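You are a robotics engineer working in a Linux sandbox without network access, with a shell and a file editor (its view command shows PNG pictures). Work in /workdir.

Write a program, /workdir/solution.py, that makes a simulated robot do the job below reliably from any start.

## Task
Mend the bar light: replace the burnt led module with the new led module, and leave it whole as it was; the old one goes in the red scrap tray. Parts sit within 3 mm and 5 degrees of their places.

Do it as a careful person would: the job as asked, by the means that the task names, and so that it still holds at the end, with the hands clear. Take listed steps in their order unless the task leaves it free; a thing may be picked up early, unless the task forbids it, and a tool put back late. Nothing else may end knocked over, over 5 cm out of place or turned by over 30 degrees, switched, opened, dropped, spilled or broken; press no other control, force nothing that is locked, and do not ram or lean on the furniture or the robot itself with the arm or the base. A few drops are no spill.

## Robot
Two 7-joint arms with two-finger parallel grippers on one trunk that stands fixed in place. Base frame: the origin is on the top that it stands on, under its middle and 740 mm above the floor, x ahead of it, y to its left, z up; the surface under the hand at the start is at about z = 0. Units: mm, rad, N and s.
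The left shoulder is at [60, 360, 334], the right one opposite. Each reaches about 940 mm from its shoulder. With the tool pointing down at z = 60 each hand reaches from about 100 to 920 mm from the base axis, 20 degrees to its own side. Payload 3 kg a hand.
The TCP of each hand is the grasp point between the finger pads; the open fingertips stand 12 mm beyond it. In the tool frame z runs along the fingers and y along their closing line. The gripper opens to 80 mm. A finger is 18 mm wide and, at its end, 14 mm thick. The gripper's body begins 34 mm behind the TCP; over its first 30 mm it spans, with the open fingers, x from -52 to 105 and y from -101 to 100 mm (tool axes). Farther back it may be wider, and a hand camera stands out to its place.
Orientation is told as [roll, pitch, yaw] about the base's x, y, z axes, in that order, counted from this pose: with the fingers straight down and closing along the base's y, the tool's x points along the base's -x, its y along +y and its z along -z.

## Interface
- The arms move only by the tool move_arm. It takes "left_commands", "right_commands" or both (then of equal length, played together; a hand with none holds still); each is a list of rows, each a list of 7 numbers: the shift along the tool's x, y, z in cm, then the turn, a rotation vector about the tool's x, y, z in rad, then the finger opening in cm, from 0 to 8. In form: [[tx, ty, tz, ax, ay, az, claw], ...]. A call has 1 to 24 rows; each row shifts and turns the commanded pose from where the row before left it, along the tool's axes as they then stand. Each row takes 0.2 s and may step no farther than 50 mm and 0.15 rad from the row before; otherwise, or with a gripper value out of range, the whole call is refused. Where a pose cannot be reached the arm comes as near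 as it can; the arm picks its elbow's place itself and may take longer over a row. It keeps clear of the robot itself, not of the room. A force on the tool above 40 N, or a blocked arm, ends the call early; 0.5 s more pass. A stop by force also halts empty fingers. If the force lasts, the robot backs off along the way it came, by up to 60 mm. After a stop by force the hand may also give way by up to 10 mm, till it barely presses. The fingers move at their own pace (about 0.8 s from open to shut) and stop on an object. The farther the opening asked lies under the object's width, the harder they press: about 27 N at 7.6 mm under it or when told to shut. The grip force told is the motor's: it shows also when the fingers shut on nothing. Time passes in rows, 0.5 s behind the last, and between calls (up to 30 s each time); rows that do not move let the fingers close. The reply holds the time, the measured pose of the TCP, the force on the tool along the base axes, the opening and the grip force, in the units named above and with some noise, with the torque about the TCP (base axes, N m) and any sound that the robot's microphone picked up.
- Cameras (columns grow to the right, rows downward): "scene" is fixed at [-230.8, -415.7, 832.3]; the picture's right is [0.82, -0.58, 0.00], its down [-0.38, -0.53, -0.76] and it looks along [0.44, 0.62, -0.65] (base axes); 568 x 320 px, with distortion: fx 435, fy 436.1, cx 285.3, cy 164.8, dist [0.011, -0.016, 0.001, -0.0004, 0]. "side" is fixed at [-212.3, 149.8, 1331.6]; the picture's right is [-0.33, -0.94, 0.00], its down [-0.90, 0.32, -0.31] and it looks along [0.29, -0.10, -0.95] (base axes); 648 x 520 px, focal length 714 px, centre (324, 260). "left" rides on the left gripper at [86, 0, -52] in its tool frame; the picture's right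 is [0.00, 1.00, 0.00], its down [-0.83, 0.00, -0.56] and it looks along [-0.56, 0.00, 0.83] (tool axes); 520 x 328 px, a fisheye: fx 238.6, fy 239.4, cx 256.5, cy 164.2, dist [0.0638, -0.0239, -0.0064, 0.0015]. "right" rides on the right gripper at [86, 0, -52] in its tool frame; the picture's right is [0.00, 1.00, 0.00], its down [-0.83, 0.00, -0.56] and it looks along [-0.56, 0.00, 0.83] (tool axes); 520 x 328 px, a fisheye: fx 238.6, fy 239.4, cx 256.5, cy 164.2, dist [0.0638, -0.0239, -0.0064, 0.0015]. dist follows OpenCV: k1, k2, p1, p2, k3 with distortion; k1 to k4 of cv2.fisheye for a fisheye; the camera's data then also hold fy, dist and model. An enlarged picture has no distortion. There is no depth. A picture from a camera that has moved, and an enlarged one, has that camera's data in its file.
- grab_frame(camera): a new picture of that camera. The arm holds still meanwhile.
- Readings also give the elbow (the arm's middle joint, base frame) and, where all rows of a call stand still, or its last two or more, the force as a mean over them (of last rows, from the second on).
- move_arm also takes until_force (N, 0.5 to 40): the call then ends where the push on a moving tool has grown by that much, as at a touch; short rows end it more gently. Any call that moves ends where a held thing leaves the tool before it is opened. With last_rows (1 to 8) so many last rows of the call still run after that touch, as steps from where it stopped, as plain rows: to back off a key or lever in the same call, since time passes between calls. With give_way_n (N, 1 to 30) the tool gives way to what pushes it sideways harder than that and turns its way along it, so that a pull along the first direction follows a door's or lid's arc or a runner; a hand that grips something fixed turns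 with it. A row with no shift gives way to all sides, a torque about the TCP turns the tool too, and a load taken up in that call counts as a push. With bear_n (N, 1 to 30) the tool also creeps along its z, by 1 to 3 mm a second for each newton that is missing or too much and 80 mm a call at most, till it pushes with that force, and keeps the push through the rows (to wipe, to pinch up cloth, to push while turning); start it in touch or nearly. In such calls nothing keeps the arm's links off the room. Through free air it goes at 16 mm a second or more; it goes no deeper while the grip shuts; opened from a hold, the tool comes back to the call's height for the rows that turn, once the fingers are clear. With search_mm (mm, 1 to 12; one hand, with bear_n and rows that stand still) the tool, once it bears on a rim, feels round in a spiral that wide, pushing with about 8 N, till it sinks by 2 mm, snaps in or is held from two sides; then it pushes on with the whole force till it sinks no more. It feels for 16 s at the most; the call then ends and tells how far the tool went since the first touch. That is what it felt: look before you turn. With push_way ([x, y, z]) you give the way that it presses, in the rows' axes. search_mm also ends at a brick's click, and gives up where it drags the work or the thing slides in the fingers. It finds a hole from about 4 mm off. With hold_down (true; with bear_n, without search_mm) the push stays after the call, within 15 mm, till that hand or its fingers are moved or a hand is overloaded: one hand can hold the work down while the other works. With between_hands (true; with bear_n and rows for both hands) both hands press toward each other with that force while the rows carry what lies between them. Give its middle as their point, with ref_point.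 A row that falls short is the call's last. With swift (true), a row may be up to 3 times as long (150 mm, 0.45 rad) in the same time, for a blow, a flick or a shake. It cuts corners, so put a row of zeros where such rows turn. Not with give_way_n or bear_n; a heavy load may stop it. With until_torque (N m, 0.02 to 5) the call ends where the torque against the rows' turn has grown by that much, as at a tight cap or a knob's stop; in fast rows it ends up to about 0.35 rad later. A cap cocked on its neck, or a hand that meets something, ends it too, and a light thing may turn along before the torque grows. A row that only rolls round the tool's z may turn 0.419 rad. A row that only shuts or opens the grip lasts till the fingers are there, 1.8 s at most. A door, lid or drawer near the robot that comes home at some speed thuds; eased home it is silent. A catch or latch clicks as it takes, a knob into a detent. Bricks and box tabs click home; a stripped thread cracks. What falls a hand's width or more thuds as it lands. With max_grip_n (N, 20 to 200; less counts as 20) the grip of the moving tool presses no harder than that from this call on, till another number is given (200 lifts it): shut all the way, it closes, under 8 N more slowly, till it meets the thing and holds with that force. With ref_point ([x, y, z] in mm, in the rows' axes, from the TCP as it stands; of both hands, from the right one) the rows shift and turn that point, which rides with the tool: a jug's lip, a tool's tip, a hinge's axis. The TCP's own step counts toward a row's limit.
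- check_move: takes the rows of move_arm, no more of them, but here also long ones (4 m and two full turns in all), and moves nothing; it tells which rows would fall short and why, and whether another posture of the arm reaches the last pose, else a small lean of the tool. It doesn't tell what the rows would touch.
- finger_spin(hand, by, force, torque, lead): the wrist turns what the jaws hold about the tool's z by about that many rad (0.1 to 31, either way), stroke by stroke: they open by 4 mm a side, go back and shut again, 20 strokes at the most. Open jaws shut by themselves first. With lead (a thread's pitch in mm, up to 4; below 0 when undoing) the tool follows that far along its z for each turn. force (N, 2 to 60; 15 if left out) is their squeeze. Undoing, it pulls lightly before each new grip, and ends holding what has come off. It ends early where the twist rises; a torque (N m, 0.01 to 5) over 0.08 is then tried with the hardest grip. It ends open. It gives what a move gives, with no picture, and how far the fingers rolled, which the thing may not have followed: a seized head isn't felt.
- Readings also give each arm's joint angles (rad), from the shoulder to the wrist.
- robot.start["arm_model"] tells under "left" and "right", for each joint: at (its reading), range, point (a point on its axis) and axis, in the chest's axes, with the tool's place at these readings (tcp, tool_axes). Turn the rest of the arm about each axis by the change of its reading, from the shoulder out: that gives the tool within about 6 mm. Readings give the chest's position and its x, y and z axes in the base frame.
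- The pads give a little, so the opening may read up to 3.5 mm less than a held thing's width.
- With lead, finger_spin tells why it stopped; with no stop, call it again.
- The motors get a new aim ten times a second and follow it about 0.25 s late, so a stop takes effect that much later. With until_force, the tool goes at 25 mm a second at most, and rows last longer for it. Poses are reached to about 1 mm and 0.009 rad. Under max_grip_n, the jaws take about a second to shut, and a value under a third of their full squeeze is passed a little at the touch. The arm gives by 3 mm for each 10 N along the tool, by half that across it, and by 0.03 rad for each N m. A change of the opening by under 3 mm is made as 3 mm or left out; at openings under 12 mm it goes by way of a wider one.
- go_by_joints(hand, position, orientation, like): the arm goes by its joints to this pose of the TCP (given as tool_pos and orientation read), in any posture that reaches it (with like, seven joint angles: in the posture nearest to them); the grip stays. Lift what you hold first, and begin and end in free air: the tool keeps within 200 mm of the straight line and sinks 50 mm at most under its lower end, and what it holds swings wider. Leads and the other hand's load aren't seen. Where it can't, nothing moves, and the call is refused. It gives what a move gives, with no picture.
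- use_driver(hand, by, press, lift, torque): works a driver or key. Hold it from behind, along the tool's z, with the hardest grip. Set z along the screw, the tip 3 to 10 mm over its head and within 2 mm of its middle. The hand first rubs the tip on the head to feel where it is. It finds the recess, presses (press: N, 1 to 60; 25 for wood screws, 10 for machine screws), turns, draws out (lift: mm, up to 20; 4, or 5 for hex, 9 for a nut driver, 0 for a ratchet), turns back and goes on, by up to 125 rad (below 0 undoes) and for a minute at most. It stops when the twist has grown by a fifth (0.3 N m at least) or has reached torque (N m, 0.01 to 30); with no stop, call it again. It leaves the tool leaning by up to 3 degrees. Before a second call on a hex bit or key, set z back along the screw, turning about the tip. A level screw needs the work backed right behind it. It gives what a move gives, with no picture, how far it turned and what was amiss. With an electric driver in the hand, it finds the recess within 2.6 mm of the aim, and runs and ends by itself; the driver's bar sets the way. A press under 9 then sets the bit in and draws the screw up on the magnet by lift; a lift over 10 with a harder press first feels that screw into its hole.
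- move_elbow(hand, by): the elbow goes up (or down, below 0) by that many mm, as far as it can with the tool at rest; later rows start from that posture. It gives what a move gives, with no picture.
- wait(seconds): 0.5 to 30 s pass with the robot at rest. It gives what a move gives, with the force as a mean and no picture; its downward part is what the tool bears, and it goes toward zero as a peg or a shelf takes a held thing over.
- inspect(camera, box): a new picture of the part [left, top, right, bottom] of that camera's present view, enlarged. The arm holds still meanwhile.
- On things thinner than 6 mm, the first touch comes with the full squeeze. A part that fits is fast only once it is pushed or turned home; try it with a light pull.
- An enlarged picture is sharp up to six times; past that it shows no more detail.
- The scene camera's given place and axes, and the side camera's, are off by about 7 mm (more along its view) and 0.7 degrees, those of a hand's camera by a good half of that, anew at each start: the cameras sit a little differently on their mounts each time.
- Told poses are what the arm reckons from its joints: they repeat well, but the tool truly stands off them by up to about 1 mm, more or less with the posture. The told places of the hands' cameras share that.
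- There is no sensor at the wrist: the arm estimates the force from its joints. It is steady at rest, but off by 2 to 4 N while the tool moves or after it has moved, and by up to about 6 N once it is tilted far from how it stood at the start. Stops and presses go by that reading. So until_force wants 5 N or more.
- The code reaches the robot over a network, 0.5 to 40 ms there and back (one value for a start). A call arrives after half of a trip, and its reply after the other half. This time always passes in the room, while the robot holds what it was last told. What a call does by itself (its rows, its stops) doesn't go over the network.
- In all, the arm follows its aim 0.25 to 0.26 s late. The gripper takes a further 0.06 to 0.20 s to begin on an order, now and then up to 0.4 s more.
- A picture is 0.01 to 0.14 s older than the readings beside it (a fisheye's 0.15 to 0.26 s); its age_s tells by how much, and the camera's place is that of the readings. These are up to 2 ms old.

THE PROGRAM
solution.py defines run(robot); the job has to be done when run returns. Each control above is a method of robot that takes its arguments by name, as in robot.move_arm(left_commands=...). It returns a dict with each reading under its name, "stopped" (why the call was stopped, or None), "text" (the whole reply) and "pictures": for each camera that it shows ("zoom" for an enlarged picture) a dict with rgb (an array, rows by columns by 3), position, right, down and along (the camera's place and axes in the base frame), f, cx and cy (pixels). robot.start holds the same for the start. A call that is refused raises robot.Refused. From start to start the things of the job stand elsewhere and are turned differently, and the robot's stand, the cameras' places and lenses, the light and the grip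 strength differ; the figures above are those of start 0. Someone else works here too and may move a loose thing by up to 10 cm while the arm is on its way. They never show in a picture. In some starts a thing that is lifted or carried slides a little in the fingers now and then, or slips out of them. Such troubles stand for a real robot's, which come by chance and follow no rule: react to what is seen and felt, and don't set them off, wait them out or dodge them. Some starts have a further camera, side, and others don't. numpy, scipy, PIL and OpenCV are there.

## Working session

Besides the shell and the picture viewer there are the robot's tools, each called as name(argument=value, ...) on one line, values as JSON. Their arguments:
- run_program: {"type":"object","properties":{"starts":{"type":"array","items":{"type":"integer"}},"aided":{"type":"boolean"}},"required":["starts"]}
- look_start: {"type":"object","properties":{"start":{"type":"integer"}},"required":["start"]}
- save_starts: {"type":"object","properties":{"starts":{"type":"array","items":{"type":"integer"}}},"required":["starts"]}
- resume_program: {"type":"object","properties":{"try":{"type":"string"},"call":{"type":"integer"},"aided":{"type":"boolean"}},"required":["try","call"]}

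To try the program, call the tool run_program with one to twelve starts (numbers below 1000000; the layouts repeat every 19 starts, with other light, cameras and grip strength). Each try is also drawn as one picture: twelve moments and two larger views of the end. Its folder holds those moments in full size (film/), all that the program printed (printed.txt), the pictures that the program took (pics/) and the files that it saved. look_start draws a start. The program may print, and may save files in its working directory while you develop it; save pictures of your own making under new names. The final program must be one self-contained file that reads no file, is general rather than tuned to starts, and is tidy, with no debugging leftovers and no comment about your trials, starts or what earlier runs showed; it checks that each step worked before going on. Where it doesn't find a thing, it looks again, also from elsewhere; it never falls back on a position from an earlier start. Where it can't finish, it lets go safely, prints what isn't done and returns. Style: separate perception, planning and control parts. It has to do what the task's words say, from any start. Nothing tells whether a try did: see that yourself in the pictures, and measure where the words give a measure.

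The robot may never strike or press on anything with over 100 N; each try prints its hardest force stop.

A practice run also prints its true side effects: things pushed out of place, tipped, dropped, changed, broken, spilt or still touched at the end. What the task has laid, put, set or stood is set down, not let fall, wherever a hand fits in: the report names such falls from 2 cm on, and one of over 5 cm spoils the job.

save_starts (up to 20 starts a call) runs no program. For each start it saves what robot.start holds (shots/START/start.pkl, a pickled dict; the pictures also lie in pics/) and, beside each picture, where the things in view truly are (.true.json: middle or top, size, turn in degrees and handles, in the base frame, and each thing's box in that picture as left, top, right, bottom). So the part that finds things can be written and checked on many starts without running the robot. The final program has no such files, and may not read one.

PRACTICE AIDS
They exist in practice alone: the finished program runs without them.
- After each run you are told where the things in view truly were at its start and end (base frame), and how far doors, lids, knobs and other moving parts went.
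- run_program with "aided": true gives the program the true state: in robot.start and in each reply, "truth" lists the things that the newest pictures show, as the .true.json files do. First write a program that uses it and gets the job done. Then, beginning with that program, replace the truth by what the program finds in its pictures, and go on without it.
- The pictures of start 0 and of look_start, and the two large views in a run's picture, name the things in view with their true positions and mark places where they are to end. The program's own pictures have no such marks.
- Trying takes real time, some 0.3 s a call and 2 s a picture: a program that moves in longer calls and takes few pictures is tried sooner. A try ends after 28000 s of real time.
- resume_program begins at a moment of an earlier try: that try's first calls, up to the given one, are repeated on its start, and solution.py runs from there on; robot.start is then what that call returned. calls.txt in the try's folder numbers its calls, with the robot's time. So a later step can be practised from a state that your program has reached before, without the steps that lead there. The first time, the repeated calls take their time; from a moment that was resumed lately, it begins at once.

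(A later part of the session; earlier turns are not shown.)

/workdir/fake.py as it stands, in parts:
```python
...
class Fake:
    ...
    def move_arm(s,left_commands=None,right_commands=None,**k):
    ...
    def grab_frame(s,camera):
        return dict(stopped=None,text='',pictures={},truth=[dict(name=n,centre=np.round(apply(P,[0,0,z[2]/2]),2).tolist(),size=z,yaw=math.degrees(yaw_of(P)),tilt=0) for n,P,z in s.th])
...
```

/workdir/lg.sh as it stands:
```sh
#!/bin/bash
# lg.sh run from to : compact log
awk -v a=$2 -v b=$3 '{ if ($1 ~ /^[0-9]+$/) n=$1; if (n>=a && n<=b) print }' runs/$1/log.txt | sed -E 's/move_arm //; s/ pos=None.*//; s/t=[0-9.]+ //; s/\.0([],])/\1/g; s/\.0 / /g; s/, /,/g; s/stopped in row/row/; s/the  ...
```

run_program(starts=[20,22,28,29,34,35,37], aided=true)

```text
start 20: the program ran to its end; ended at 423 s after 305 calls; force stops 0; side effects: none; picture: runs/025_start20/film.png
truly, at the start (base frame, mm): bar light housing middle [159.0, -108.0, 26.0], turned -45.0 degrees; led module middle [143.0, 205.0, 17.0], turned -75.0 degrees; glare frame middle [159.0, -108.0, 25.0], turned -45.0 degrees; opal diffuser middle [159.0, -108.0, 36.0], turned -45.0 degrees; end clip middle [85.0, -36.0, 52.0], turned -45.0 degrees; end clip middle [232.0, -181.0, 52.0], turned -45.0 degrees; scrap top [230.0, -390.0, 4.0], turned -90.0 degrees; leaflet middle [447.0, -38.0, 133.0], turned -103.0 degrees; price list book middle [500.0, -510.0, 8.0], turned -94.0 degrees; red scrap tray middle [230.0, -390.0, 15.0], turned -90.0 degrees; cream tape roll middle [300.0, -800.0, 24.0], turned -90.0 degrees; black antistatic tote middle [500.0, -880.0, 28.0], turned -85.0 degrees
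truly, at the end (base frame, mm): bar light housing middle [162.0, -109.0, 26.0], turned -44.0 degrees; led module middle [162.0, -109.0, 21.0], turned -44.0 degrees; glare frame middle [162.0, -109.0, 25.0], turned -44.0 degrees; opal diffuser middle [162.0, -109.0, 36.0], turned -43.0 degrees; end clip middle [87.0, -37.0, 52.0], turned -44.0 degrees; end clip middle [236.0, -180.0, 52.0], turned -44.0 degrees; burnt led module middle [240.0, -398.0, 9.0], turned -180.0 degrees; scrap top [230.0, -389.0, 4.0], turned -90.0 degrees; cream tape roll middle [300.0, -800.0, 24.0], turned -90.0 degrees; price list book middle [500.0, 710.0, 8.0], turned -96.0 degrees; boxed spare lens middle [140.0, -925.0, 20.0], turned -84.0 degrees
#44 pick left end clip g0/0.0/0.0; aside
#65 pick right end clip g0/0.0/0.0; aside
#90 pick left cover g-18/0.0/0.0; aside
#116 pick left burnt module g0/0.0/0.0; scrap
#136 pick right new module g0/3.1/-0.12; aside*
#162 pick left new module g0/0.0/0.0; seat
#185 pick left cover g-18/0.0/0.0; seat
#205 pick left end clip g0/0.0/0.0; seat
Once more: the end clip came to rest too high
seat
Once more: the end clip came to rest too high
seat
Once more: the end clip came to rest too high
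seat
Once more: the end clip came to rest too high
seat
#270 pick right end clip g0/0.0/0.0; seat
UNDONE: []
calls 305 checks 63 failed 0 pics 59 t 423.5 real 460 cpu 36

start 22: the program ran to its end; ended at 363 s after 290 calls; force stops 0; side effects: none; picture: runs/025_start22/film.png
truly, at the start (base frame, mm): bar light housing middle [118.0, -89.0, 26.0], turned -95.0 degrees; led module middle [243.0, 271.0, 17.0], turned -64.0 degrees; glare frame middle [118.0, -89.0, 25.0], turned -95.0 degrees; opal diffuser middle [118.0, -89.0, 36.0], turned -95.0 degrees; end clip middle [127.0, 13.0, 52.0], turned -95.0 degrees; end clip middle [110.0, -192.0, 52.0], turned -95.0 degrees; scrap top [230.0, -290.0, 4.0], turned -90.0 degrees; leaflet middle [472.0, -46.0, 133.0], turned -80.0 degrees; price list book middle [500.0, -410.0, 8.0], turned -94.0 degrees; red scrap tray middle [230.0, -290.0, 15.0], turned -90.0 degrees
truly, at the end (base frame, mm): bar light housing middle [134.0, -91.0, 26.0], turned -95.0 degrees; led module middle [134.0, -91.0, 21.0], turned -95.0 degrees; glare frame middle [134.0, -90.0, 25.0], turned -95.0 degrees; opal diffuser middle [135.0, -91.0, 36.0], turned -95.0 degrees; end clip middle [143.0, 12.0, 52.0], turned -95.0 degrees; end clip middle [126.0, -194.0, 52.0], turned -95.0 degrees; burnt led module middle [231.0, -283.0, 9.0], turned -150.0 degrees; scrap top [230.0, -290.0, 4.0], turned -90.0 degrees; cream tape roll middle [300.0, -700.0, 24.0], turned -90.0 degrees; boxed spare lens middle [140.0, -825.0, 20.0], turned -84.0 degrees; boxed suction cups middle [220.0, -940.0, 17.0], turned -87.0 degrees; black antistatic tote middle [500.0, -780.0, 28.0], turned -85.0 degrees
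#56 pick left end clip g0/0.0/-0.12; aside
#76 pick left end clip g0/3.1/0.0; aside
#96 pick left cover g-18/0.0/0.0; aside
#118 pick left burnt module g0/0.0/0.0; scrap
#138 pick right new module g12/3.1/0.0; seat
#162 pick left cover g-18/0.0/0.0; seat
#186 pick left end clip g0/0.0/-0.12; seat
Once more: the end clip came to rest too high
seat
Once more: the end clip came to rest too high
seat
Once more: the end clip came to rest too high
seat
Once more: the end clip came to rest too high
seat
#257 pick left end clip g0/3.1/0.0; seat
Once more: the end clip came to rest too high
seat
UNDONE: []
calls 290 checks 61 failed 0 pics 59 t 363.2 real 421 cpu 21

start 28: the program ran to its end; ended at 382 s after 305 calls; force stops 0; side effects: none; picture: runs/025_start28/film.png
truly, at the start (base frame, mm): bar light housing middle [125.0, 126.0, 26.0], turned -95.0 degrees; led module middle [241.0, 245.0, 17.0], turned -120.0 degrees; glare frame middle [125.0, 126.0, 25.0], turned -95.0 degrees; opal diffuser middle [125.0, 126.0, 36.0], turned -95.0 degrees; end clip middle [135.0, 228.0, 52.0], turned -95.0 degrees; end clip middle [115.0, 23.0, 52.0], turned -95.0 degrees; scrap top [230.0, -190.0, 4.0], turned -90.0 degrees; black antistatic tote middle [500.0, 540.0, 28.0], turned -91.0 degrees; leaflet middle [473.0, 84.0, 133.0], turned -101.0 degrees; module rest middle [241.0, 245.0, 6.0], turned -30.0 degrees
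truly, at the end (base frame, mm): bar light housing middle [153.0, 127.0, 26.0], turned -96.0 degrees; led module middle [153.0, 127.0, 21.0], turned -96.0 degrees; glare frame middle [154.0, 128.0, 25.0], turned -96.0 degrees; opal diffuser middle [153.0, 127.0, 36.0], turned -96.0 degrees; end clip middle [163.0, 229.0, 52.0], turned -96.0 degrees; end clip middle [143.0, 24.0, 52.0], turned -96.0 degrees; burnt led module middle [230.0, -190.0, 9.0], turned 0.0 degrees; scrap top [230.0, -188.0, 4.0], turned -90.0 degrees; boxed suction cups middle [220.0, -840.0, 17.0], turned -87.0 degrees; cream tape roll middle [300.0, -600.0, 24.0], turned -90.0 degrees; boxed spare lens middle [140.0, -725.0, 20.0], turned -84.0 degrees; boxed test probes middle [125.0, -845.0, 13.0], turned -95.0 degrees; black antistatic tote middle [500.0, -680.0, 28.0], turned -85.0 degrees
#61 pick right end clip g0/3.1/0.0; aside
#81 pick right end clip g0/0.0/-0.2; aside
#101 pick right cover g-18/3.1/0.0; aside
#123 pick right burnt module g0/3.1/0.0; aside*
#143 pick left burnt module g0/0.0/0.0; scrap
#168 pick right new module g0/3.1/0.0; seat
#192 pick right cover g-18/3.1/0.0; seat
#213 pick right end clip g0/3.1/0.0; seat
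#234 pick right end clip g0/0.0/-0.2; seat
Once more: the end clip came to rest too high
seat
Once more: the end clip came to rest too high
seat
Once more: the end clip came to rest too high
seat
Once more: the end clip came to rest too high
seat
UNDONE: []
calls 305 checks 61 failed 0 pics 60 t 382.4 real 429 cpu 27

start 29: the program ran to its end; ended at 360 s after 273 calls; force stops 0; side effects: none; picture: runs/025_start29/film.png
truly, at the start (base frame, mm): bar light housing middle [154.0, 13.0, 26.0], turned -106.0 degrees; led module middle [97.0, 228.0, 17.0], turned -53.0 degrees; glare frame middle [154.0, 13.0, 25.0], turned -106.0 degrees; opal diffuser middle [154.0, 13.0, 36.0], turned -106.0 degrees; end clip middle [182.0, 112.0, 52.0], turned -106.0 degrees; end clip middle [126.0, -86.0, 52.0], turned -106.0 degrees; scrap top [230.0, -240.0, 4.0], turned -90.0 degrees; black antistatic tote middle [500.0, 490.0, 28.0], turned -91.0 degrees; leaflet middle [486.0, 5.0, 133.0], turned -92.0 degrees; price list book middle [500.0, -360.0, 8.0], turned -94.0 degrees; red scrap tray middle [230.0, -240.0, 15.0], turned -90.0 degrees
truly, at the end (base frame, mm): bar light housing middle [155.0, 12.0, 26.0], turned -106.0 degrees; led module middle [155.0, 12.0, 21.0], turned -106.0 degrees; glare frame middle [155.0, 13.0, 25.0], turned -106.0 degrees; opal diffuser middle [155.0, 13.0, 36.0], turned -106.0 degrees; end clip middle [183.0, 112.0, 52.0], turned -105.0 degrees; end clip middle [127.0, -87.0, 52.0], turned -106.0 degrees; burnt led module middle [231.0, -241.0, 9.0], turned 1.0 degrees; scrap top [230.0, -240.0, 4.0], turned -90.0 degrees; cream tape roll middle [300.0, -650.0, 24.0], turned -90.0 degrees;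 boxed spare lens middle [140.0, -775.0, 20.0], turned -84.0 degrees; boxed suction cups middle [220.0, -890.0, 17.0], turned -87.0 degrees; black antistatic tote middle [500.0, -730.0, 28.0], turned -85.0 degrees; boxed test probes middle [125.0, -895.0, 13.0], turned -95.0 degrees
#45 pick left end clip g0/0.0/0.0; aside
#66 pick right end clip g0/0.0/0.0; aside
#91 pick right cover g-18/3.1/0.0; aside
#113 pick left burnt module g0/0.0/0.0; scrap
#138 pick right new module g-20/3.1/-0.12; seat
Once more: it is not seen how the new module sits in the fingers
seat
Once more: it is not seen how the new module sits in the fingers
seat
Once more: it is not seen how the new module sits in the fingers
seat
Once more: it is not seen how the new module sits in the fingers
seat
Once more: it is not seen how the new module sits in the fingers
seat
#178 pick right cover g-18/3.1/0.0; seat
#199 pick left end clip g0/0.0/0.0; seat
#229 pick right end clip g0/0.0/0.0; seat
Once more: the end clip came to rest too high
seat
UNDONE: []
calls 273 checks 56 failed 0 pics 54 t 359.5 real 377 cpu 23

start 34: the program ran to its end; ended at 432 s after 289 calls; force stops 0; side effects: none; picture: runs/025_start34/film.png
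truly, at the start (base frame, mm): bar light housing middle [145.0, 143.0, 26.0], turned -101.0 degrees; led module middle [267.0, 173.0, 17.0], turned -80.0 degrees; glare frame middle [145.0, 143.0, 25.0], turned -101.0 degrees; opal diffuser middle [145.0, 143.0, 36.0], turned -101.0 degrees; end clip middle [165.0, 244.0, 52.0], turned -101.0 degrees; end clip middle [125.0, 42.0, 52.0], turned -101.0 degrees; scrap top [185.0, -164.0, 4.0], turned 123.0 degrees; leaflet middle [417.0, 100.0, 133.0], turned -88.0 degrees; black antistatic tote middle [500.0, 440.0, 28.0], turned -91.0 degrees; module rest middle [267.0, 173.0, 6.0], turned 10.0 degrees; price list book middle [500.0, 810.0, 8.0], turned -96.0 degrees
truly, at the end (base frame, mm): bar light housing middle [164.0, 124.0, 26.0], turned -101.0 degrees; led module middle [164.0, 124.0, 21.0], turned -101.0 degrees; glare frame middle [164.0, 124.0, 25.0], turned -101.0 degrees; opal diffuser middle [165.0, 123.0, 36.0], turned -101.0 degrees; end clip middle [184.0, 225.0, 52.0], turned -101.0 degrees; end clip middle [144.0, 22.0, 52.0], turned -101.0 degrees; burnt led module middle [183.0, -163.0, 9.0], turned 33.0 degrees; scrap top [185.0, -164.0, 4.0], turned 123.0 degrees; cream tape roll middle [300.0, -700.0, 24.0], turned -90.0 degrees; boxed spare lens middle [140.0, -825.0, 20.0], turned -84.0 degrees; boxed suction cups middle [220.0, -940.0, 17.0], turned -87.0 degrees; black antistatic tote middle [500.0, -780.0, 28.0], turned -85.0 degrees; price list book middle [500.0, 810.0, 8.0], turned -96.0 degrees
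#61 pick right end clip g0/3.1/0.0; aside
#81 pick right end clip g0/0.0/-0.2; aside
#102 pick right cover g-18/3.1/0.0; aside
#124 pick right burnt module g0/3.1/0.0; aside*
#144 pick left burnt module g0/3.1/0.0; scrap
#168 pick right new module g0/1.6/-0.12; Setback: the new module was not where it had been
#177 pick right new module g0/1.6/-0.12; aside*
#196 pick right new module g0/3.1/0.0; seat
#216 pick right cover g-18/3.1/0.0; seat
#236 pick right end clip g0/3.1/0.0; seat
#257 pick right end clip g0/0.0/-0.2; seat
UNDONE: []
calls 289 checks 53 failed 0 pics 57 t 431.7 real 453 cpu 47

start 35: the program ran to its end; ended at 409 s after 287 calls; force stops 0; side effects: none; picture: runs/025_start35/film.png
truly, at the start (base frame, mm): bar light housing middle [137.0, 116.0, 26.0], turned -64.0 degrees; led module middle [210.0, 294.0, 17.0], turned -65.0 degrees; glare frame middle [137.0, 116.0, 25.0], turned -64.0 degrees; opal diffuser middle [137.0, 116.0, 36.0], turned -64.0 degrees; end clip middle [92.0, 209.0, 52.0], turned -64.0 degrees; end clip middle [183.0, 23.0, 52.0], turned -64.0 degrees; scrap top [230.0, -190.0, 4.0], turned -90.0 degrees; leaflet middle [399.0, 154.0, 133.0], turned -96.0 degrees; black antistatic tote middle [500.0, 540.0, 28.0], turned -91.0 degrees; module rest middle [210.0, 294.0, 6.0], turned 25.0 degrees
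truly, at the end (base frame, mm): bar light housing middle [138.0, 117.0, 26.0], turned -64.0 degrees; led module middle [139.0, 117.0, 21.0], turned -64.0 degrees; glare frame middle [139.0, 116.0, 25.0], turned -64.0 degrees; opal diffuser middle [139.0, 117.0, 36.0], turned -64.0 degrees; end clip middle [93.0, 209.0, 52.0], turned -63.0 degrees; end clip middle [184.0, 24.0, 52.0], turned -64.0 degrees; burnt led module middle [237.0, -191.0, 9.0], turned -179.0 degrees; scrap top [230.0, -190.0, 4.0], turned -90.0 degrees; boxed suction cups middle [220.0, -840.0, 17.0], turned -87.0 degrees; cream tape roll middle [300.0, -600.0, 24.0], turned -90.0 degrees; boxed spare lens middle [140.0, -725.0, 20.0], turned -84.0 degrees; boxed test probes middle [125.0, -845.0, 13.0], turned -95.0 degrees; black antistatic tote middle [500.0, -680.0, 28.0], turned -85.0 degrees
#45 pick left end clip g0/0.0/0.0; aside
#66 pick right end clip g0/0.0/-0.2; aside
#91 pick right cover g-38/3.1/0.0; aside
#114 pick left burnt module g-12/3.1/-0.12; scrap
#139 pick right new module g0/3.1/-0.12; seat
#164 pick right cover g-38/3.1/0.0; seat
#188 pick right end clip g0/3.1/0.0; seat
#209 pick right end clip g0/0.0/-0.2; seat
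Once more: the bar light was not where it had been
seat
Once more: the right arm finds no way to [ 88. 220.  83.]
seat
aside
#238 hunt end clip
#249 hunt bar light
Setback: the bar light was not where it had been
#254 pick right end clip g0/0.0/-0.3; seat
UNDONE: []
calls 287 checks 60 failed 1 pics 59 t 408.6 real 455 cpu 32

start 37: the program ran to its end; ended at 372 s after 276 calls; force stops 0; side effects: none; picture: runs/025_start37/film.png
truly, at the start (base frame, mm): bar light housing middle [180.0, 36.0, 26.0], turned -72.0 degrees; led module middle [138.0, 233.0, 17.0], turned -85.0 degrees; glare frame middle [180.0, 36.0, 25.0], turned -72.0 degrees; opal diffuser middle [180.0, 36.0, 36.0], turned -72.0 degrees; end clip middle [148.0, 134.0, 52.0], turned -72.0 degrees; end clip middle [212.0, -62.0, 52.0], turned -72.0 degrees; scrap top [177.0, -172.0, 4.0], turned -24.0 degrees; leaflet middle [437.0, -19.0, 133.0], turned -100.0 degrees; black antistatic tote middle [500.0, 440.0, 28.0], turned -91.0 degrees; price list book middle [500.0, -410.0, 8.0], turned -94.0 degrees
truly, at the end (base frame, mm): bar light housing middle [160.0, 56.0, 26.0], turned -72.0 degrees; led module middle [160.0, 56.0, 21.0], turned -72.0 degrees; glare frame middle [160.0, 57.0, 25.0], turned -72.0 degrees; opal diffuser middle [160.0, 57.0, 36.0], turned -72.0 degrees; end clip middle [128.0, 154.0, 52.0], turned -71.0 degrees; end clip middle [192.0, -42.0, 52.0], turned -72.0 degrees; burnt led module middle [176.0, -174.0, 9.0], turned -114.0 degrees; scrap top [177.0, -172.0, 4.0], turned -24.0 degrees; cream tape roll middle [300.0, -700.0, 24.0], turned -90.0 degrees; boxed spare lens middle [140.0, -825.0, 20.0], turned -84.0 degrees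; boxed suction cups middle [220.0, -940.0, 17.0], turned -87.0 degrees; black antistatic tote middle [500.0, -780.0, 28.0], turned -85.0 degrees; price list book middle [500.0, 810.0, 8.0], turned -96.0 degrees
#45 pick left end clip g0/0.0/0.0; aside
#66 pick right end clip g0/0.0/0.0; aside
#91 pick right cover g-18/3.1/0.0; aside
#113 pick left burnt module g0/0.0/0.0; scrap
Setback: neither arm could move the new module
Setback: neither arm could move the new module
Setback: neither arm could move the new module
Setback: neither arm could move the new module
#161 pick right new module g-12/3.1/-0.12; Setback: the new module was not where it had been
#165 pick right new module g-12/3.1/-0.12; seat
#184 pick right cover g-18/3.1/0.0; seat
Once more: the cover came to rest too high
seat
#212 pick left end clip g0/0.0/0.0; seat
#242 pick right end clip g0/0.0/0.0; seat
UNDONE: []
calls 276 checks 56 failed 0 pics 51 t 372.0 real 393 cpu 21
```

```bash
cd /workdir && timeout 550 python3 rel.py 025 | grep -v "^start.. ... . cover" | tail -70
```

```text
start20 221 l clip0 part [-0.8  0.8  0.1] seat [-0.  -0.1] rel [ 0.8 -0.9] pitch 0.2 doubt [0.23 0.48] True
start20 228 l clip0 part [-0.6  0.2  0.3] seat [0.9 1.5] rel [1.5 1.3] pitch -0.1 doubt [0.2  0.56] True
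start20 231 l clip0 part [0.1 0.7 0.3] seat [1.2 1.4] rel [1.2 0.7] pitch -0.1 doubt [0.24 0.48] True
start20 238 l clip0 part [-0.6  0.4  0.1] seat [0.5 2.2] rel [1.1 1.8] pitch -0.1 doubt [0.21 0.56] True
start20 241 l clip0 part [-0.3  1.2  0. ] seat [0.2 2.1] rel [0.5 0.9] pitch -0.0 doubt [0.23 0.48] True
start20 248 l clip0 part [-0.3  1.   0.3] seat [-0.2  1.5] rel [0.1 0.4] pitch -0.1 doubt [0.2  0.56] True
start20 251 l clip0 part [-0.3  0.5  0.1] seat [0.1 1.2] rel [0.4 0.7] pitch -0.0 doubt [0.24 0.48] True
start20 258 l clip0 part [-0.9  0.6  0.5] seat [0.4 1.5] rel [1.3 0.8] pitch -0.0 doubt [0.21 0.55] True
start20 261 l clip0 part [-0.4  0.7  0.3] seat [-0.   1.2] rel [0.4 0.5] pitch 0.0 doubt [0.23 0.48] True
start20 289 r clip1 part [-1.   0.7 -0.4] seat [-0.3  1.2] rel [0.7 0.5] pitch -0.9 doubt [0.39 0.5 ] True
start20 292 r clip1 part [-0.3  1.3 -1. ] seat [-0.3  1.4] rel [0.  0.1] pitch -0.3 doubt [0.89 0.49] True
start22 156 r spare part [-1.1 -1.   0.3] seat [-0.8 -0.9] rel [0.4 0.1] pitch 0.0 doubt [0.08 0.22] True
start22 199 l clip0 part [ 0.2 -0.2  0.2] seat [ 1.7 -0.8] rel [ 1.5 -0.6] pitch 0.2 doubt [0.24 0.53] True
start22 202 l clip0 part [-0.4 -0.1 -0.2] seat [ 1.7 -1. ] rel [ 2.1 -1. ] pitch 0.3 doubt [0.41 0.5 ] True
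start22 205 l clip0 part [-0.3 -0.8 -0.4] seat [ 1.2 -1.2] rel [ 1.5 -0.4] pitch 0.1 doubt [0.4  0.53] True
start22 212 l clip0 part [ 0.3 -0.9 -0. ] seat [ 0.8 -0.9] rel [ 0.5 -0.1] pitch -0.1 doubt [0.25 0.5 ] True
start22 219 l clip0 part [-0.5 -0.2  0.1] seat [ 0.8 -1. ] rel [ 1.3 -0.8] pitch -0.0 doubt [0.24 0.52] True
start22 222 l clip0 part [-0.6 -0.5  0.1] seat [ 1.  -0.6] rel [ 1.6 -0.1] pitch -0.1 doubt [0.45 0.52] True
start22 225 l clip0 part [ 0.3 -0.   0.1] seat [ 1.2 -1.2] rel [ 0.9 -1.2] pitch -0.0 doubt [0.41 0.52] True
start22 232 l clip0 part [ 0.1 -1.  -0.1] seat [ 1.  -0.9] rel [0.9 0.1] pitch -0.1 doubt [0.24 0.52] True
start22 235 l clip0 part [-0.3 -1.  -0.2] seat [ 1.  -0.9] rel [1.2 0.1] pitch -0.1 doubt [0.45 0.5 ] True
start22 238 l clip0 part [-0.5 -0.2  0.1] seat [ 0.6 -1.3] rel [ 1.1 -1.1] pitch -0.1 doubt [0.4 0.5] True
start22 245 l clip0 part [-0.5 -0.3 -0.1] seat [ 0.6 -1. ] rel [ 1.1 -0.7] pitch -0.1 doubt [0.24 0.52] True
start22 248 l clip0 part [-0.4 -0.2 -0.1] seat [ 1.3 -0.8] rel [ 1.6 -0.6] pitch -0.0 doubt [0.45 0.49] True
start22 270 l clip1 part [ 0.   0.  -0.2] seat [ 0.7 -0.8] rel [ 0.7 -0.8] pitch -0.1 doubt [0.14 0.47] True
start22 277 l clip1 part [ 0.1 -0.3 -0.1] seat [-0.5 -1.4] rel [-0.6 -1.1] pitch -0.2 doubt [0.14 0.46] True
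start28 186 r spare part [ 0.7 -0.2 -0.2] seat [ 0.4 -0.8] rel [-0.3 -0.6] pitch 0.1 doubt [0.09 0.15] True
start28 226 r clip0 part [ 0.7 -0.8  0.2] seat [ 0.9 -2.1] rel [ 0.1 -1.3] pitch -0.6 doubt [0.13 0.24] True
start28 247 r clip1 part [ 0.5 -1.1  0.5] seat [ 0.5 -0.3] rel [-0.1  0.7] pitch 0.4 doubt [0.26 0.5 ] True
start28 250 r clip1 part [-0.  -0.7  0.5] seat [ 1.7 -0.4] rel [1.7 0.3] pitch -0.1 doubt [0.31 0.44] True
start28 257 r clip1 part [ 0.2 -0.8  0.3] seat [ 1.1 -0.1] rel [0.9 0.7] pitch 0.6 doubt [0.25 0.51] True
start28 260 r clip1 part [ 0.5 -0.4  0.5] seat [ 1.9 -0.1] rel [1.4 0.2] pitch 0.2 doubt [0.29 0.44] True
start28 267 r clip1 part [ 1.1 -0.5  0.4] seat [ 1.2 -0.1] rel [0.1 0.4] pitch 0.2 doubt [0.24 0.51] True
start28 270 r clip1 part [ 0.7 -0.6  0.9] seat [ 1.9 -0.2] rel [1.3 0.4] pitch -0.1 doubt [0.29 0.45] True
start28 277 r clip1 part [ 0.7 -0.8  0.7] seat [ 1.  -0.4] rel [0.3 0.4] pitch 0.3 doubt [0.25 0.5 ] True
start28 280 r clip1 part [ 0.4 -0.8  0.7] seat [ 1.7 -0.2] rel [1.3 0.6] pitch 0.0 doubt [0.3  0.45] True
start28 287 r clip1 part [ 0.7 -0.3  0.2] seat [ 1.2 -0.3] rel [ 0.5 -0. ] pitch 0.5 doubt [0.24 0.51] True
start28 290 r clip1 part [-0.2 -0.5  0.7] seat [ 2. -0.] rel [2.2 0.5] pitch -0.1 doubt [0.29 0.44] True
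start29 157 r spare part [ 0.5 -0.7  0.1] seat [ 0.3 -0.3] rel [-0.2  0.4] pitch 0.0 doubt [0.1  0.17] False
start29 160 r spare part [-0.4 -0.9  0.6] seat [ 0.4 -0.5] rel [0.8 0.4] pitch 0.1 doubt [0.1  0.18] False
start29 163 r spare part [ 0.2 -0.4  0.5] seat [ 0.3 -0.4] rel [0.2 0. ] pitch 0.2 doubt [0.1  0.18] False
start29 166 r spare part [ 0.9 -0.4  0.2] seat [ 0.3 -0.4] rel [-0.5 -0.1] pitch 0.3 doubt [0.1  0.18] False
start29 169 r spare part [ 0.2 -0.2  0.2] seat [ 0.3 -0.3] rel [ 0.1 -0.1] pitch 0.0 doubt [0.1  0.17] False
start29 172 r spare part [ 0.4 -0.1  0.1] seat [ 0.2 -0.3] rel [-0.2 -0.2] pitch 0.1 doubt [0.1  0.17] True
start29 218 l clip0 part [ 1.  -0.6 -0.2] seat [ 1.6 -0.2] rel [0.6 0.4] pitch 0.3 doubt [0.21 0.57] True
start29 221 l clip0 part [ 0.4 -1.   0.1] seat [ 2.1 -0.4] rel [1.7 0.6] pitch -0.1 doubt [0.24 0.49] True
start29 247 r clip1 part [-0.2 -0.4  0.3] seat [ 0.7 -1.2] rel [ 1.  -0.7] pitch 0.2 doubt [0.2  0.55] True
start29 250 r clip1 part [ 0.4 -0.9  0.3] seat [ 0.8 -1.4] rel [ 0.4 -0.5] pitch 0.2 doubt [0.24 0.49] True
start29 257 r clip1 part [ 0.8 -0.8  0.2] seat [ 0.7 -0.1] rel [-0.1  0.7] pitch -0.1 doubt [0.2  0.58] True
start29 260 r clip1 part [ 0.4 -0.7  0.2] seat [0.4 0. ] rel [0.1 0.7] pitch -0.2 doubt [0.23 0.49] True
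start34 210 r spare part [-0.4 -0.9  0.7] seat [-0.1 -0.6] rel [0.3 0.3] pitch -0.2 doubt [0.09 0.17] True
start34 249 r clip0 part [ 0.3 -0.2 -0.5] seat [-0.7 -1.1] rel [-1.  -0.9] pitch -0.2 doubt [0.13 0.39] True
start34 271 r clip1 part [ 0.5 -0.7 -0.5] seat [ 0.7 -1. ] rel [ 0.2 -0.3] pitch -0.1 doubt [0.24 0.6 ] True
start34 274 r clip1 part [ 0.7 -1.1 -0.6] seat [ 0.2 -1. ] rel [-0.5  0.1] pitch -0.4 doubt [0.26 0.5 ] True
start35 158 r spare part [ 0.1 -0.3  0.4] seat [ 0.3 -0.3] rel [0.2 0. ] pitch -0.2 doubt [0.08 0.16] True
start35 201 r clip0 part [ 0.4 -0.6  0.2] seat [ 0. -1.] rel [-0.4 -0.4] pitch 0.0 doubt [0.14 0.47] True
start35 222 r clip1 part [ 0.7 -0.9  0.7] seat [ 1.  -1.6] rel [ 0.3 -0.7] pitch 0.2 doubt [0.37 0.55] True
start35 225 r clip1 part [ 0.1 -0.7  0.6] seat [ 8.5 -1.8] rel [ 8.5 -1.1] pitch 0.3 doubt [3.29 0.47] True
start35 228 r clip1 part [ 0.8 -0.4  0.6] seat [ 9.2 -1.6] rel [ 8.4 -1.2] pitch -0.2 doubt [2.79 0.58] True
start35 267 r clip1 part [ 3.1  0.  -5.4] seat [ 0.9 -1.2] rel [-2.2 -1.2] pitch 18.4 doubt [0.67 0.59] False
start35 270 r clip1 part [ 0.9 -0.9  0.5] seat [-0.1 -1.1] rel [-1.  -0.2] pitch 0.3 doubt [1.52 0.53] True
start35 273 r clip1 part [ 0.9 -1.   0.5] seat [-0.1 -0.9] rel [-1.   0.1] pitch -0.1 doubt [1.07 0.52] True
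start37 178 r spare part [ 1.5  0.5 -1. ] seat [-0.1  0.9] rel [-1.6  0.4] pitch 0.0 doubt [0.09 0.11] True
start37 231 l clip0 part [-0.8  0.3 -0.1] seat [0.4 1.2] rel [1.3 0.9] pitch -0.6 doubt [0.21 0.51] True
start37 234 l clip0 part [-0.9  1.1 -0.4] seat [0.1 1.1] rel [1.  0.1] pitch -0.4 doubt [0.25 0.43] True
start37 259 r clip1 part [ 0.6  0.3 -0.5] seat [1.4 0.5] rel [0.8 0.2] pitch 0.0 doubt [0.23 0.54] True
start37 262 r clip1 part [ 0.2  0.6 -0.5] seat [1.3 0.5] rel [ 1.1 -0.1] pitch -0.2 doubt [0.26 0.45] True
spar 12 mean [ 0.09 -0.37  0.22  0.1  -0.29  0.01  0.07  0.09] sd [0.8  0.45 0.45 0.38 0.48 0.64 0.28 0.18]
cove 8 mean [-0.19 -0.2  -0.78 -0.09 -0.47  0.1  -0.27  0.11] sd [0.61 0.57 0.74 0.55 0.68 0.87 0.84 1.93]
clip 57 mean [ 0.12 -0.22  0.01  1.04 -0.28  0.93 -0.05  0.31] sd [0.68 0.65 0.82 1.64 1.05 1.66 0.72 2.43]
```

```bash
cd /workdir && W=250 ./lg.sh 025_start20 205 262; cat vt.py; cat /tmp/t6.py
```

```text
205 grab_frame left place/confirm/seen_in_seat/look
      bar light [160,-109,26] -44 0; led modul [160,-109,21] -44 0; glare fra [160,-109,25] -44 0; opal diff [160,-109,36] -44 0; end clip [198,74,8] -45 0; end clip [258,23,8] -45 0; burnt led [240,-398,9] -180 0; module re [143,205,6] 15 0; red scr
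== pick ['left','end clip','g0/0.0/0.0']
207 left pick/grip/go/follow pos=[258.5,24.2,39.8] o=[0,0.003,-0.787] F=[1.1,1.6,-1.8] open=59.6   
208 grab_frame left pick/grip/look
      bar light [160,-109,26] -44 0; led modul [160,-109,21] -44 0; glare fra [160,-109,25] -44 0; opal diff [160,-109,36] -44 0; end clip [198,74,8] -45 0; end clip [258,23,8] -45 0; module re [143,205,6] 15 0; red scrap [230,-389,15] -90 0
209 left pick/grip/follow pos=[258.2,24.1,36.1] o=[0,0.003,-0.779] F=[1.1,1.1,-1.2] open=59.6   
210 left pick/grip/lower pos=[258.2,23.2,15] o=[-0.002,0.003,-0.779] F=[0.4,0.1,-1] open=59.6   
211 left pick/grip/close/set_claw pos=[258.2,23.2,15] o=[0,0.003,-0.779] F=[0.3,0.1,-0.9] open=43.7   
212 left pick/grip/close/set_claw pos=[258.3,23.2,15] o=[0,0.003,-0.779] F=[0.5,0.1,-0.8] open=43.7   
213 left pick/follow pos=[258,23.4,29.1] o=[0,0.003,-0.779] F=[1.9,3.2,-3.5] open=43.7   
214 left pick/follow pos=[258.2,23.7,39.7] o=[0,0.003,-0.779] F=[1.1,1.4,-4.1] open=43.7   
215 grab_frame left pick/look
      bar light [160,-109,26] -44 0; led modul [160,-109,21] -44 0; glare fra [160,-109,25] -44 0; opal diff [160,-109,36] -44 0; end clip [198,74,8] -45 0; end clip [258,24,32] -45 0; module re [143,205,6] 15 0; red scrap [230,-389,15] -90 0
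== place ['left','seat']
217 left place/approach/sight/views/go/follow pos=[248.9,-195.6,84.9] o=[0,-0.002,-0.768] F=[0.6,2,-2] open=43.7   
218 grab_frame left place/approach/sight/views/look
      bar light [160,-109,26] -44 0; led modul [160,-109,21] -44 0; glare fra [160,-109,25] -44 0; opal diff [160,-109,36] -44 0; end clip [198,74,8] -45 0; end clip [249,-196,78] -44 0; burnt led [240,-398,9] -180 0; red scrap [230,-389,15] -90 0; m
220 left place/approach/sight/views/go/follow pos=[235.3,-181.6,106.7] o=[0,-0.002,-0.77] F=[1.9,0.2,-2.1] open=43.7   
221 grab_frame left place/approach/sight/views/look
      bar light [160,-109,26] -44 0; led modul [160,-109,21] -44 0; glare fra [160,-109,25] -44 0; opal diff [160,-109,36] -44 0; end clip [198,74,8] -45 0; end clip [235,-182,99] -44 0; burnt led [240,-398,9] -180 0; red scrap [230,-389,15] -90 0; m
223 left place/set_down/go/follow pos=[234.2,-181.2,84.6] o=[0,-0.002,-0.778] F=[1.6,1.3,-1.6] open=43.7   
224 left place/set_down/lower pos=[234,-181.8,64.8] o=[0,-0.002,-0.778] F=[1.4,0.5,-3.8] open=43.7 row 13 (left hand): the force on the tool changed by as much as was asked; the commanded pose now lies on the row's line,as far along as the tool got  
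225 left place/set_down/follow pos=[234.6,-181,84.5] o=[0,-0.002,-0.778] F=[2.7,-0.1,-3.2] open=43.7   
== place ['left','seat']
227 left place/approach/sight/views/go/follow pos=[248.8,-195.3,83.4] o=[0,-0.007,-0.78] F=[0.4,1.9,-2.6] open=43.7   
228 grab_frame left place/approach/sight/views/look
      bar light [160,-109,26] -45 0; led modul [161,-109,21] -45 0; glare fra [161,-109,25] -44 0; opal diff [160,-109,36] -44 0; end clip [198,74,8] -45 0; end clip [249,-195,76] -45 1; burnt led [240,-398,9] -180 0; red scrap [230,-389,15] -90 0; m
230 left place/approach/sight/views/go/follow pos=[234.5,-181.3,105.7] o=[0,-0.007,-0.779] F=[1.4,0,-3.3] open=43.7   
231 grab_frame left place/approach/sight/views/look
      bar light [160,-109,26] -45 0; led modul [161,-109,21] -45 0; glare fra [161,-109,25] -44 0; opal diff [160,-109,36] -44 0; end clip [198,74,8] -45 0; end clip [234,-181,98] -45 1; burnt led [240,-398,9] -180 0; red scrap [230,-389,15] -90 0; m
233 left place/set_down/go/follow pos=[234.2,-182.3,83.3] o=[0,-0.007,-0.78] F=[1.1,-1,-1] open=43.7   
234 left place/set_down/lower pos=[234.4,-183,66.5] o=[0,-0.007,-0.778] F=[2,2.8,-0.7] open=43.7 row 11 (left hand): the force on the tool changed by as much as was asked; the commanded pose now lies on the row's line,as far along as the tool got  
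235 left place/set_down/follow pos=[234.3,-182.6,86.1] o=[0,-0.007,-0.778] F=[0.4,0.4,-2.3] open=43.7   
== place ['left','seat']
237 left place/approach/sight/views/go/follow pos=[249,-196,83.7] o=[0,-0.007,-0.78] F=[0.7,1.3,-0.3] open=43.7   
238 grab_frame left place/approach/sight/views/look
      bar light [160,-110,26] -45 0; led modul [161,-110,21] -45 0; glare fra [161,-109,25] -44 0; opal diff [161,-110,36] -44 0; end clip [198,74,8] -45 0; end clip [249,-196,76] -45 1; burnt led [240,-398,9] -180 0; red scrap [230,-389,15] -90 0; m
240 left place/approach/sight/views/go/follow pos=[234.7,-182.6,105.7] o=[0,-0.007,-0.778] F=[1.7,0,-1.9] open=43.7   
241 grab_frame left place/approach/sight/views/look
      bar light [160,-110,26] -45 0; led modul [161,-110,21] -45 0; glare fra [161,-109,25] -44 0; opal diff [161,-110,36] -44 0; end clip [198,74,8] -45 0; end clip [234,-183,98] -45 1; burnt led [240,-398,9] -180 0; red scrap [230,-389,15] -90 0; m
243 left place/set_down/go/follow pos=[234.4,-182.4,84] o=[0,-0.007,-0.787] F=[1.5,0.9,-3] open=43.7   
244 left place/set_down/lower pos=[234.3,-182,64.8] o=[0,-0.007,-0.787] F=[1,1.4,-2.8] open=43.7 row 12 (left hand): the force on the tool changed by as much as was asked; the commanded pose now lies on the row's line,as far along as the tool got  
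245 left place/set_down/follow pos=[234,-182.4,85.2] o=[0,-0.007,-0.787] F=[0.3,0.3,-4.4] open=43.7   
== place ['left','seat']
247 left place/approach/sight/views/go/follow pos=[248.8,-196.1,84.2] o=[0,-0.007,-0.789] F=[1,1.4,-1.2] open=43.7   
248 grab_frame left place/approach/sight/views/look
      bar light [161,-110,26] -45 0; led modul [161,-110,21] -45 0; glare fra [161,-110,25] -44 0; opal diff [161,-110,36] -44 0; end clip [198,74,8] -45 0; end clip [248,-196,77] -45 1; burnt led [240,-398,9] -180 0; red scrap [230,-389,15] -90 0; m
250 left place/approach/sight/views/go/follow pos=[234.4,-182.5,105.9] o=[0,-0.007,-0.779] F=[1.7,-0.2,-2.3] open=43.7   
251 grab_frame left place/approach/sight/views/look
      bar light [161,-110,26] -45 0; led modul [161,-110,21] -45 0; glare fra [161,-110,25] -44 0; opal diff [161,-110,36] -44 0; end clip [198,74,8] -45 0; end clip [234,-182,99] -45 1; burnt led [240,-398,9] -180 0; red scrap [230,-389,15] -90 0; m
253 left place/set_down/go/follow pos=[236.1,-184.3,84] o=[0,-0.007,-0.787] F=[0.7,1.9,-2.7] open=43.7   
254 left place/set_down/lower pos=[236.7,-184.7,67.2] o=[-0.002,-0.007,-0.787] F=[0.2,0.9,0] open=43.7 row 11 (left hand): the force on the tool changed by as much as was asked; the commanded pose now lies on the row's line,as far along as the tool g
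255 left place/set_down/follow pos=[235.5,-184.2,87] o=[0,-0.007,-0.787] F=[1.6,0.9,-4.3] open=43.7   
== place ['left','seat']
257 left place/approach/sight/views/go/follow pos=[249.2,-197.9,83.6] o=[-0.002,-0.007,-0.787] F=[-0.9,1.6,-1.4] open=43.7   
258 grab_frame left place/approach/sight/views/look
      bar light [161,-110,26] -45 0; led modul [161,-110,21] -45 0; glare fra [161,-110,25] -44 0; opal diff [161,-110,36] -44 0; end clip [198,74,8] -45 0; end clip [249,-198,76] -45 1; burnt led [240,-398,9] -180 0; red scrap [230,-389,15] -90 0; m
260 left place/approach/sight/views/go/follow pos=[235.3,-183,105.3] o=[-0.002,-0.007,-0.787] F=[2,1.1,-2] open=43.7   
261 grab_frame left place/approach/sight/views/look
      bar light [161,-110,26] -45 0; led modul [161,-110,21] -45 0; glare fra [161,-110,25] -44 0; opal diff [161,-110,36] -44 0; end clip [198,74,8] -45 0; end clip [235,-183,98] -45 1; burnt led [240,-398,9] -180 0; red scrap [230,-389,15] -90 0; m
"""offline vision test helpers"""
import pickle, sys, time, glob
src = "".join(open(f"/workdir/src/{n}.py").read() for n in ("a_model", "b_vision", "c_plan"))
exec(compile(src, "all", "exec"))
def load(run):
    shots = [s for s in pickle.load(open(f"/workdir/runs/{run}/shots.pkl", "rb")) if s["kind"] != "zoom"]
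    if run < "024":
        for s in shots:
            l = s["state"]["leaflet"]
            if l["pose"] is not None: l["pose"] = l["pose"] @ frame_at(0, 96.5)
    return shots
def mkview(s, cams):
    p = dict(s["pic"]); p["rgb"] = cv2.imdecode(p["png"], 1)
    r = s["reply"]; n = s["cam"]
    roll, pitch, yaw = r[n + "_orientation"]
    tool = frame_at(*r[n + "_tool_pos"], yaw, pitch, roll) @ FINGERS_DOWN
    v = View(p, cams[n], tool, r[n + "_opening"]); v.raw = p["rgb"]
    return v
def tpose(t):
    return frame_at(t["centre"][0], t["centre"][1], t["foot_top_z"][0], math.radians(t["yaw"]))
def sheet(imgs, path, cols=3, scale=1):
    imgs = [cv2.resize(np.clip(i, 0, 255).astype(np.uint8), None, fx=scale, fy=scale) if scale != 1 else np.clip(i, 0, 255).astype(np.uint8) for i in imgs]
    while len(imgs) % cols: imgs.append(imgs[0] * 0)
    cv2.imwrite(path, np.vstack([np.hstack(imgs[i:i + cols]) for i in range(0, len(imgs), cols)])[..., ::-1])
RUNS = ["013_start0", "013_start5", "016_start1", "016_start3", "016_start9", "016_start10", "016_start15", "016_start16"]
class FakeArm:
    def __init__(s, name): s.name = name
def setstate(b, st):
    names = dict(housing=b.housing, clip0=b.clips[0], clip1=b.clips[1], cover=b.cover, burnt=b.burnt, spare=b.spare, rest=b.rest, tray=b.tray, leaflet=b.leaflet)
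    for k, t in names.items():
        t.pose, t.seat, t.seated = st[k]["pose"], st[k]["seat"], st[k]["seated"]; t.carried = st["held"] == k
    return names
def draw(eyes, thing, view, pose, scale=2, reach=2):
    im = cv2.resize(view.raw, None, fx=scale, fy=scale, interpolation=cv2.INTER_CUBIC)
    for m in match_outline(view, eyes.sketch(thing), pose, eyes.solids(thing, pose) + view.hand + ([] if thing.carried else view.load), reach):
        px = view.project(apply(pose, m.points)); miss = m.misses(pose, view.camera.mount)
        for p, e, i in zip(px, miss, m.inside):
            col = (0, 255, 255) if abs(e) < 1.5 else (255, 0, 0) if not i else (0, 0, 255) if np.isnan(e) else (255, 0, 255)
            cv2.circle(im, tuple(np.round(((p + .5) * scale - .5) * 16).astype(int)), 20, col, -1, cv2.LINE_AA, 4)
    return im
def diff(p, q):
    d = inverse(q) @ p
    return np.round([*d[:3, 3], np.degrees(wrap(yaw_of(d), math.pi))], 1)
def show(f): return f"hits {f.hits} sup {f.support:.2f} wrong {f.wrong:.2f} doubt {np.round(f.doubt[:3],2)}"
def calib(run, S=None, verbose=False):
    S = S or load(run); b = Bench(); eyes = Eyes(None, b, Mat(b)); out = {}
    for name in ("right", "left"):
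        ss = [s for s in S if s["cam"] == name and "calibrate" in s["stack"]]
        setstate(b, ss[-1]["state"]); views = [mkview(s, eyes.cameras) for s in ss]
        truth = b.housing.pose; cam = eyes.cameras[name]; cam.calibrated = True; t0 = time.time()
        f = eyes.fit(b.housing, views, truth @ frame_at(3, -3, 0, 0.02), ON_LEVEL, reaches=(16, 10, 6, 3, 1.5), camera=cam)
        if verbose: print(run, name, len(views), show(f), "err", diff(f.pose, truth), "mount", np.round(cam.mount[:3, 3], 1), np.round(np.degrees(Rotation.from_matrix(cam.mount[:3, :3]).as_rotvec()), 2), f"{time.time()-t0:.1f}s")
        out[name] = (views, f)
    return eyes, out
TN = dict(housing="bar light housing", clip0="end clip", clip1="end clip", cover="glare frame", burnt="burnt led module", spare="led module", tray="red scrap tray", leaflet="leaflet")
def true_pose(s, key, near):
    c = [t for t in s["truth"] or [] if t["name"] == TN[key]]
    if not c: return None
    t = min(c, key=lambda t: np.hypot(*(np.array(t["centre"][:2]) - near[:2, 3])))
    p = frame_at(t["centre"][0], t["centre"][1], (t["foot_top_z"][0] + t["foot_top_z"][1] + t["centre"][2]) / 3 - t["size"][2] / 2, math.radians(t["yaw"]))
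    if key == "leaflet":
        p = frame_at(t["centre"][0], t["centre"][1], 0, -1.57 + wrap(math.radians(t["yaw"]) + 1.57, math.pi))
    return p
exec(open('/workdir/vt.py').read())
cases=[("013_start0",215,"housing"),("016_start3",216,"housing"),("016_start1",56,"housing"),("016_start3",67,"housing"),("016_start3",139,"burnt"),("016_start9",161,"tray")]
if len(sys.argv)>1: cases=[(a.split(":")[0],int(a.split(":")[1]),a.split(":")[2]) for a in sys.argv[1:]]
tiles=[]
for run,n,key in cases:
    S=load(run); eyes,_=calib(run,S); b=eyes.bench
    s=[x for x in S if x["n"]==n][0]; st=s["state"]; names=setstate(b,st); v=mkview(s,eyes.cameras); held=st["held"]
    if held: v.load=eyes.solids_of(names[held],v.tool@st["in_hand"],3)
    thing=names[key]
    f=eyes.fit(thing,[v],v.tool@st["in_hand"],IN_FINGERS) if key==held else eyes.settle(thing,[v],thing.pose@frame_at(2,-2,0,0.01))
    print(run,n,show(f)); tiles.append(draw(eyes,thing,v,f.pose,3)[:,430:1130])
sheet(tiles,"/workdir/v/a.png",3,0.85)
```

```bash
cd /workdir && sed -n 220,226p runs/025_start20/calls.txt | cut -c1-250; grep -n "lower" runs/025_start22/log.txt | grep row | cut -c1-140;  grep -n "lower" runs/025_start28/log.txt | grep row | cut -c1-140; grep -n "lower" runs/025_start37/log.txt | grep row | cut -c1-140; grep -n "lower" runs/024_start19/log.txt | grep row | cut -c1-140
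cat > solution.py <<'E'
def run(robot):
    s = robot.start
    h = "left" if s["left_opening"] < s["right_opening"] - 1 and s["left_tool_pos"][2] < 100 else "right"
    h = "left" if s["left_tool_pos"][2] < 100 else "right"
    print(h, s[h + "_tool_pos"], s["t"])
    r = robot.move_arm(**{h + "_commands": [[0, 0, 0, 0, 0, 0, 0]] * 4}, bear_n=10, search_mm=4)
    print("\n".join(l for l in r["text"].splitlines() if not l.startswith(("left" if h == "right" else "right", "chest"))))
    r = robot.wait(seconds=0.5)
    print(r[h + "_tool_pos"], r[h + "_ft_force"])
    r = robot.grab_frame(camera=h)
    print([(t["name"], t["centre"], t["yaw"], t["tilt"]) for t in r["truth"] if "clip" in t["name"] or "housing" in t["name"]])
E
```

```text
220 331.7 s move_arm
221 331.7 s grab_frame
222 331.9 s check_move
223 332.9 s move_arm
224 335.9 s move_arm
225 337.3 s move_arm
226 337.3 s check_move
97:93 t=124.3 move_arm left place/set_down/lower pos=[245.3, 58.3, 14.0] o=[0.002, -0.005, -2.089] F=[-1.0, -2.8, 2.7] open=43.8 stopped in 
171:159 t=216.1 move_arm right place/set_down/lower pos=[135.7, -77.6, 28.4] o=[0.002, 0.0, 1.466] F=[-0.5, -0.1, 0.8] open=25.5 stopped in 
225:208 t=279.4 move_arm left place/set_down/lower pos=[125.2, -193.4, 66.5] o=[0.003, -0.118, -1.656] F=[-1.8, -0.9, 1.7] open=43.8 stopped
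232:215 t=286.2 move_arm left place/set_down/lower pos=[125.2, -194.4, 67.2] o=[-0.004, -0.122, -1.656] F=[-1.3, -1.3, 0.2] open=43.8 stoppe
245:228 t=296.3 move_arm left place/set_down/lower pos=[125.2, -194.0, 66.9] o=[0.003, -0.122, -1.658] F=[-1.1, -0.3, 3.7] open=43.8 stopped
258:241 t=306.6 move_arm left place/set_down/lower pos=[125.5, -196.0, 67.6] o=[0.001, -0.122, -1.658] F=[-0.5, 1.0, 2.1] open=43.8 stopped 
268:251 t=315.5 move_arm left place/set_down/lower pos=[125.7, -193.3, 60.9] o=[0.001, -0.122, -1.658] F=[-1.3, 0.8, 3.8] open=43.8 stopped 
293:273 t=341.4 move_arm left place/set_down/lower pos=[143.5, 11.8, 64.9] o=[-0.004, -0.007, -1.653] F=[-0.5, -0.8, -0.1] open=43.8 stopped
300:280 t=349.3 move_arm left place/set_down/lower pos=[143.3, 11.4, 59.4] o=[-0.002, -0.012, -1.66] F=[0.3, 1.4, 1.2] open=43.8 stopped in 
78:78 t=110.0 move_arm right place/set_down/lower pos=[234.2, -48.0, 14.3] o=[0.002, -0.007, 1.829] F=[-1.7, 1.0, 3.4] open=43.7 stopped in 
149:140 t=188.2 move_arm right place/set_down/lower pos=[130.3, -68.9, 15.9] o=[0.002, 0.077, 1.829] F=[0.6, -0.7, 2.4] open=25.2 stopped in
248:229 t=307.9 move_arm right place/set_down/lower pos=[143.1, 24.4, 60.0] o=[0.0, -0.016, 1.47] F=[-0.1, -1.5, 4.9] open=43.7 stopped in r
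275:253 t=334.6 move_arm right place/set_down/lower pos=[163.6, 231.3, 66.6] o=[0.002, -0.197, 1.468] F=[1.4, -1.2, 1.5] open=43.7 stopped i
285:263 t=342.7 move_arm right place/set_down/lower pos=[163.5, 231.2, 66.7] o=[0.002, -0.197, 1.477] F=[-0.7, -0.8, 1.6] open=43.7 stopped 
295:273 t=350.9 move_arm right place/set_down/lower pos=[163.2, 230.7, 66.5] o=[0.002, -0.197, 1.469] F=[0.5, -2.6, 3.6] open=43.7 stopped i
305:283 t=358.8 move_arm right place/set_down/lower pos=[163.8, 232.8, 67.1] o=[-0.007, -0.19, 1.48] F=[-0.1, -1.2, 2.6] open=43.7 stopped i
211:201 t=270.9 move_arm right place/set_down/lower pos=[166.1, 38.9, 48.5] o=[0.0, -0.059, 1.91] F=[-2.0, -2.2, 0.7] open=43.6 stopped in r
249:237 t=319.2 move_arm left place/set_down/lower pos=[192.6, -42.5, 58.7] o=[0.002, 0.005, -1.253] F=[-3.0, 0.0, 2.4] open=43.8 stopped in
168:159 t=222.3 move_arm right place/set_down/lower pos=[241.9, 63.3, 36.0] o=[0.0, -0.009, 1.873] F=[1.4, -1.9, 1.2] open=25.0 stopped in r
226:212 t=291.5 move_arm left place/set_down/lower pos=[271.6, -36.7, 58.7] o=[0.004, -0.005, -1.27] F=[-2.2, 1.9, 3.1] open=43.7 stopped in
257:240 t=331.4 move_arm right place/set_down/lower pos=[211.9, 163.2, 66.5] o=[-0.002, -0.009, 1.863] F=[0.6, -1.5, -0.8] open=43.3 stopped
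264:247 t=338.4 move_arm right place/set_down/lower pos=[211.8, 164.0, 61.0] o=[0.002, -0.005, 1.862] F=[1.0, -1.3, 1.0] open=43.3 stopped i
```

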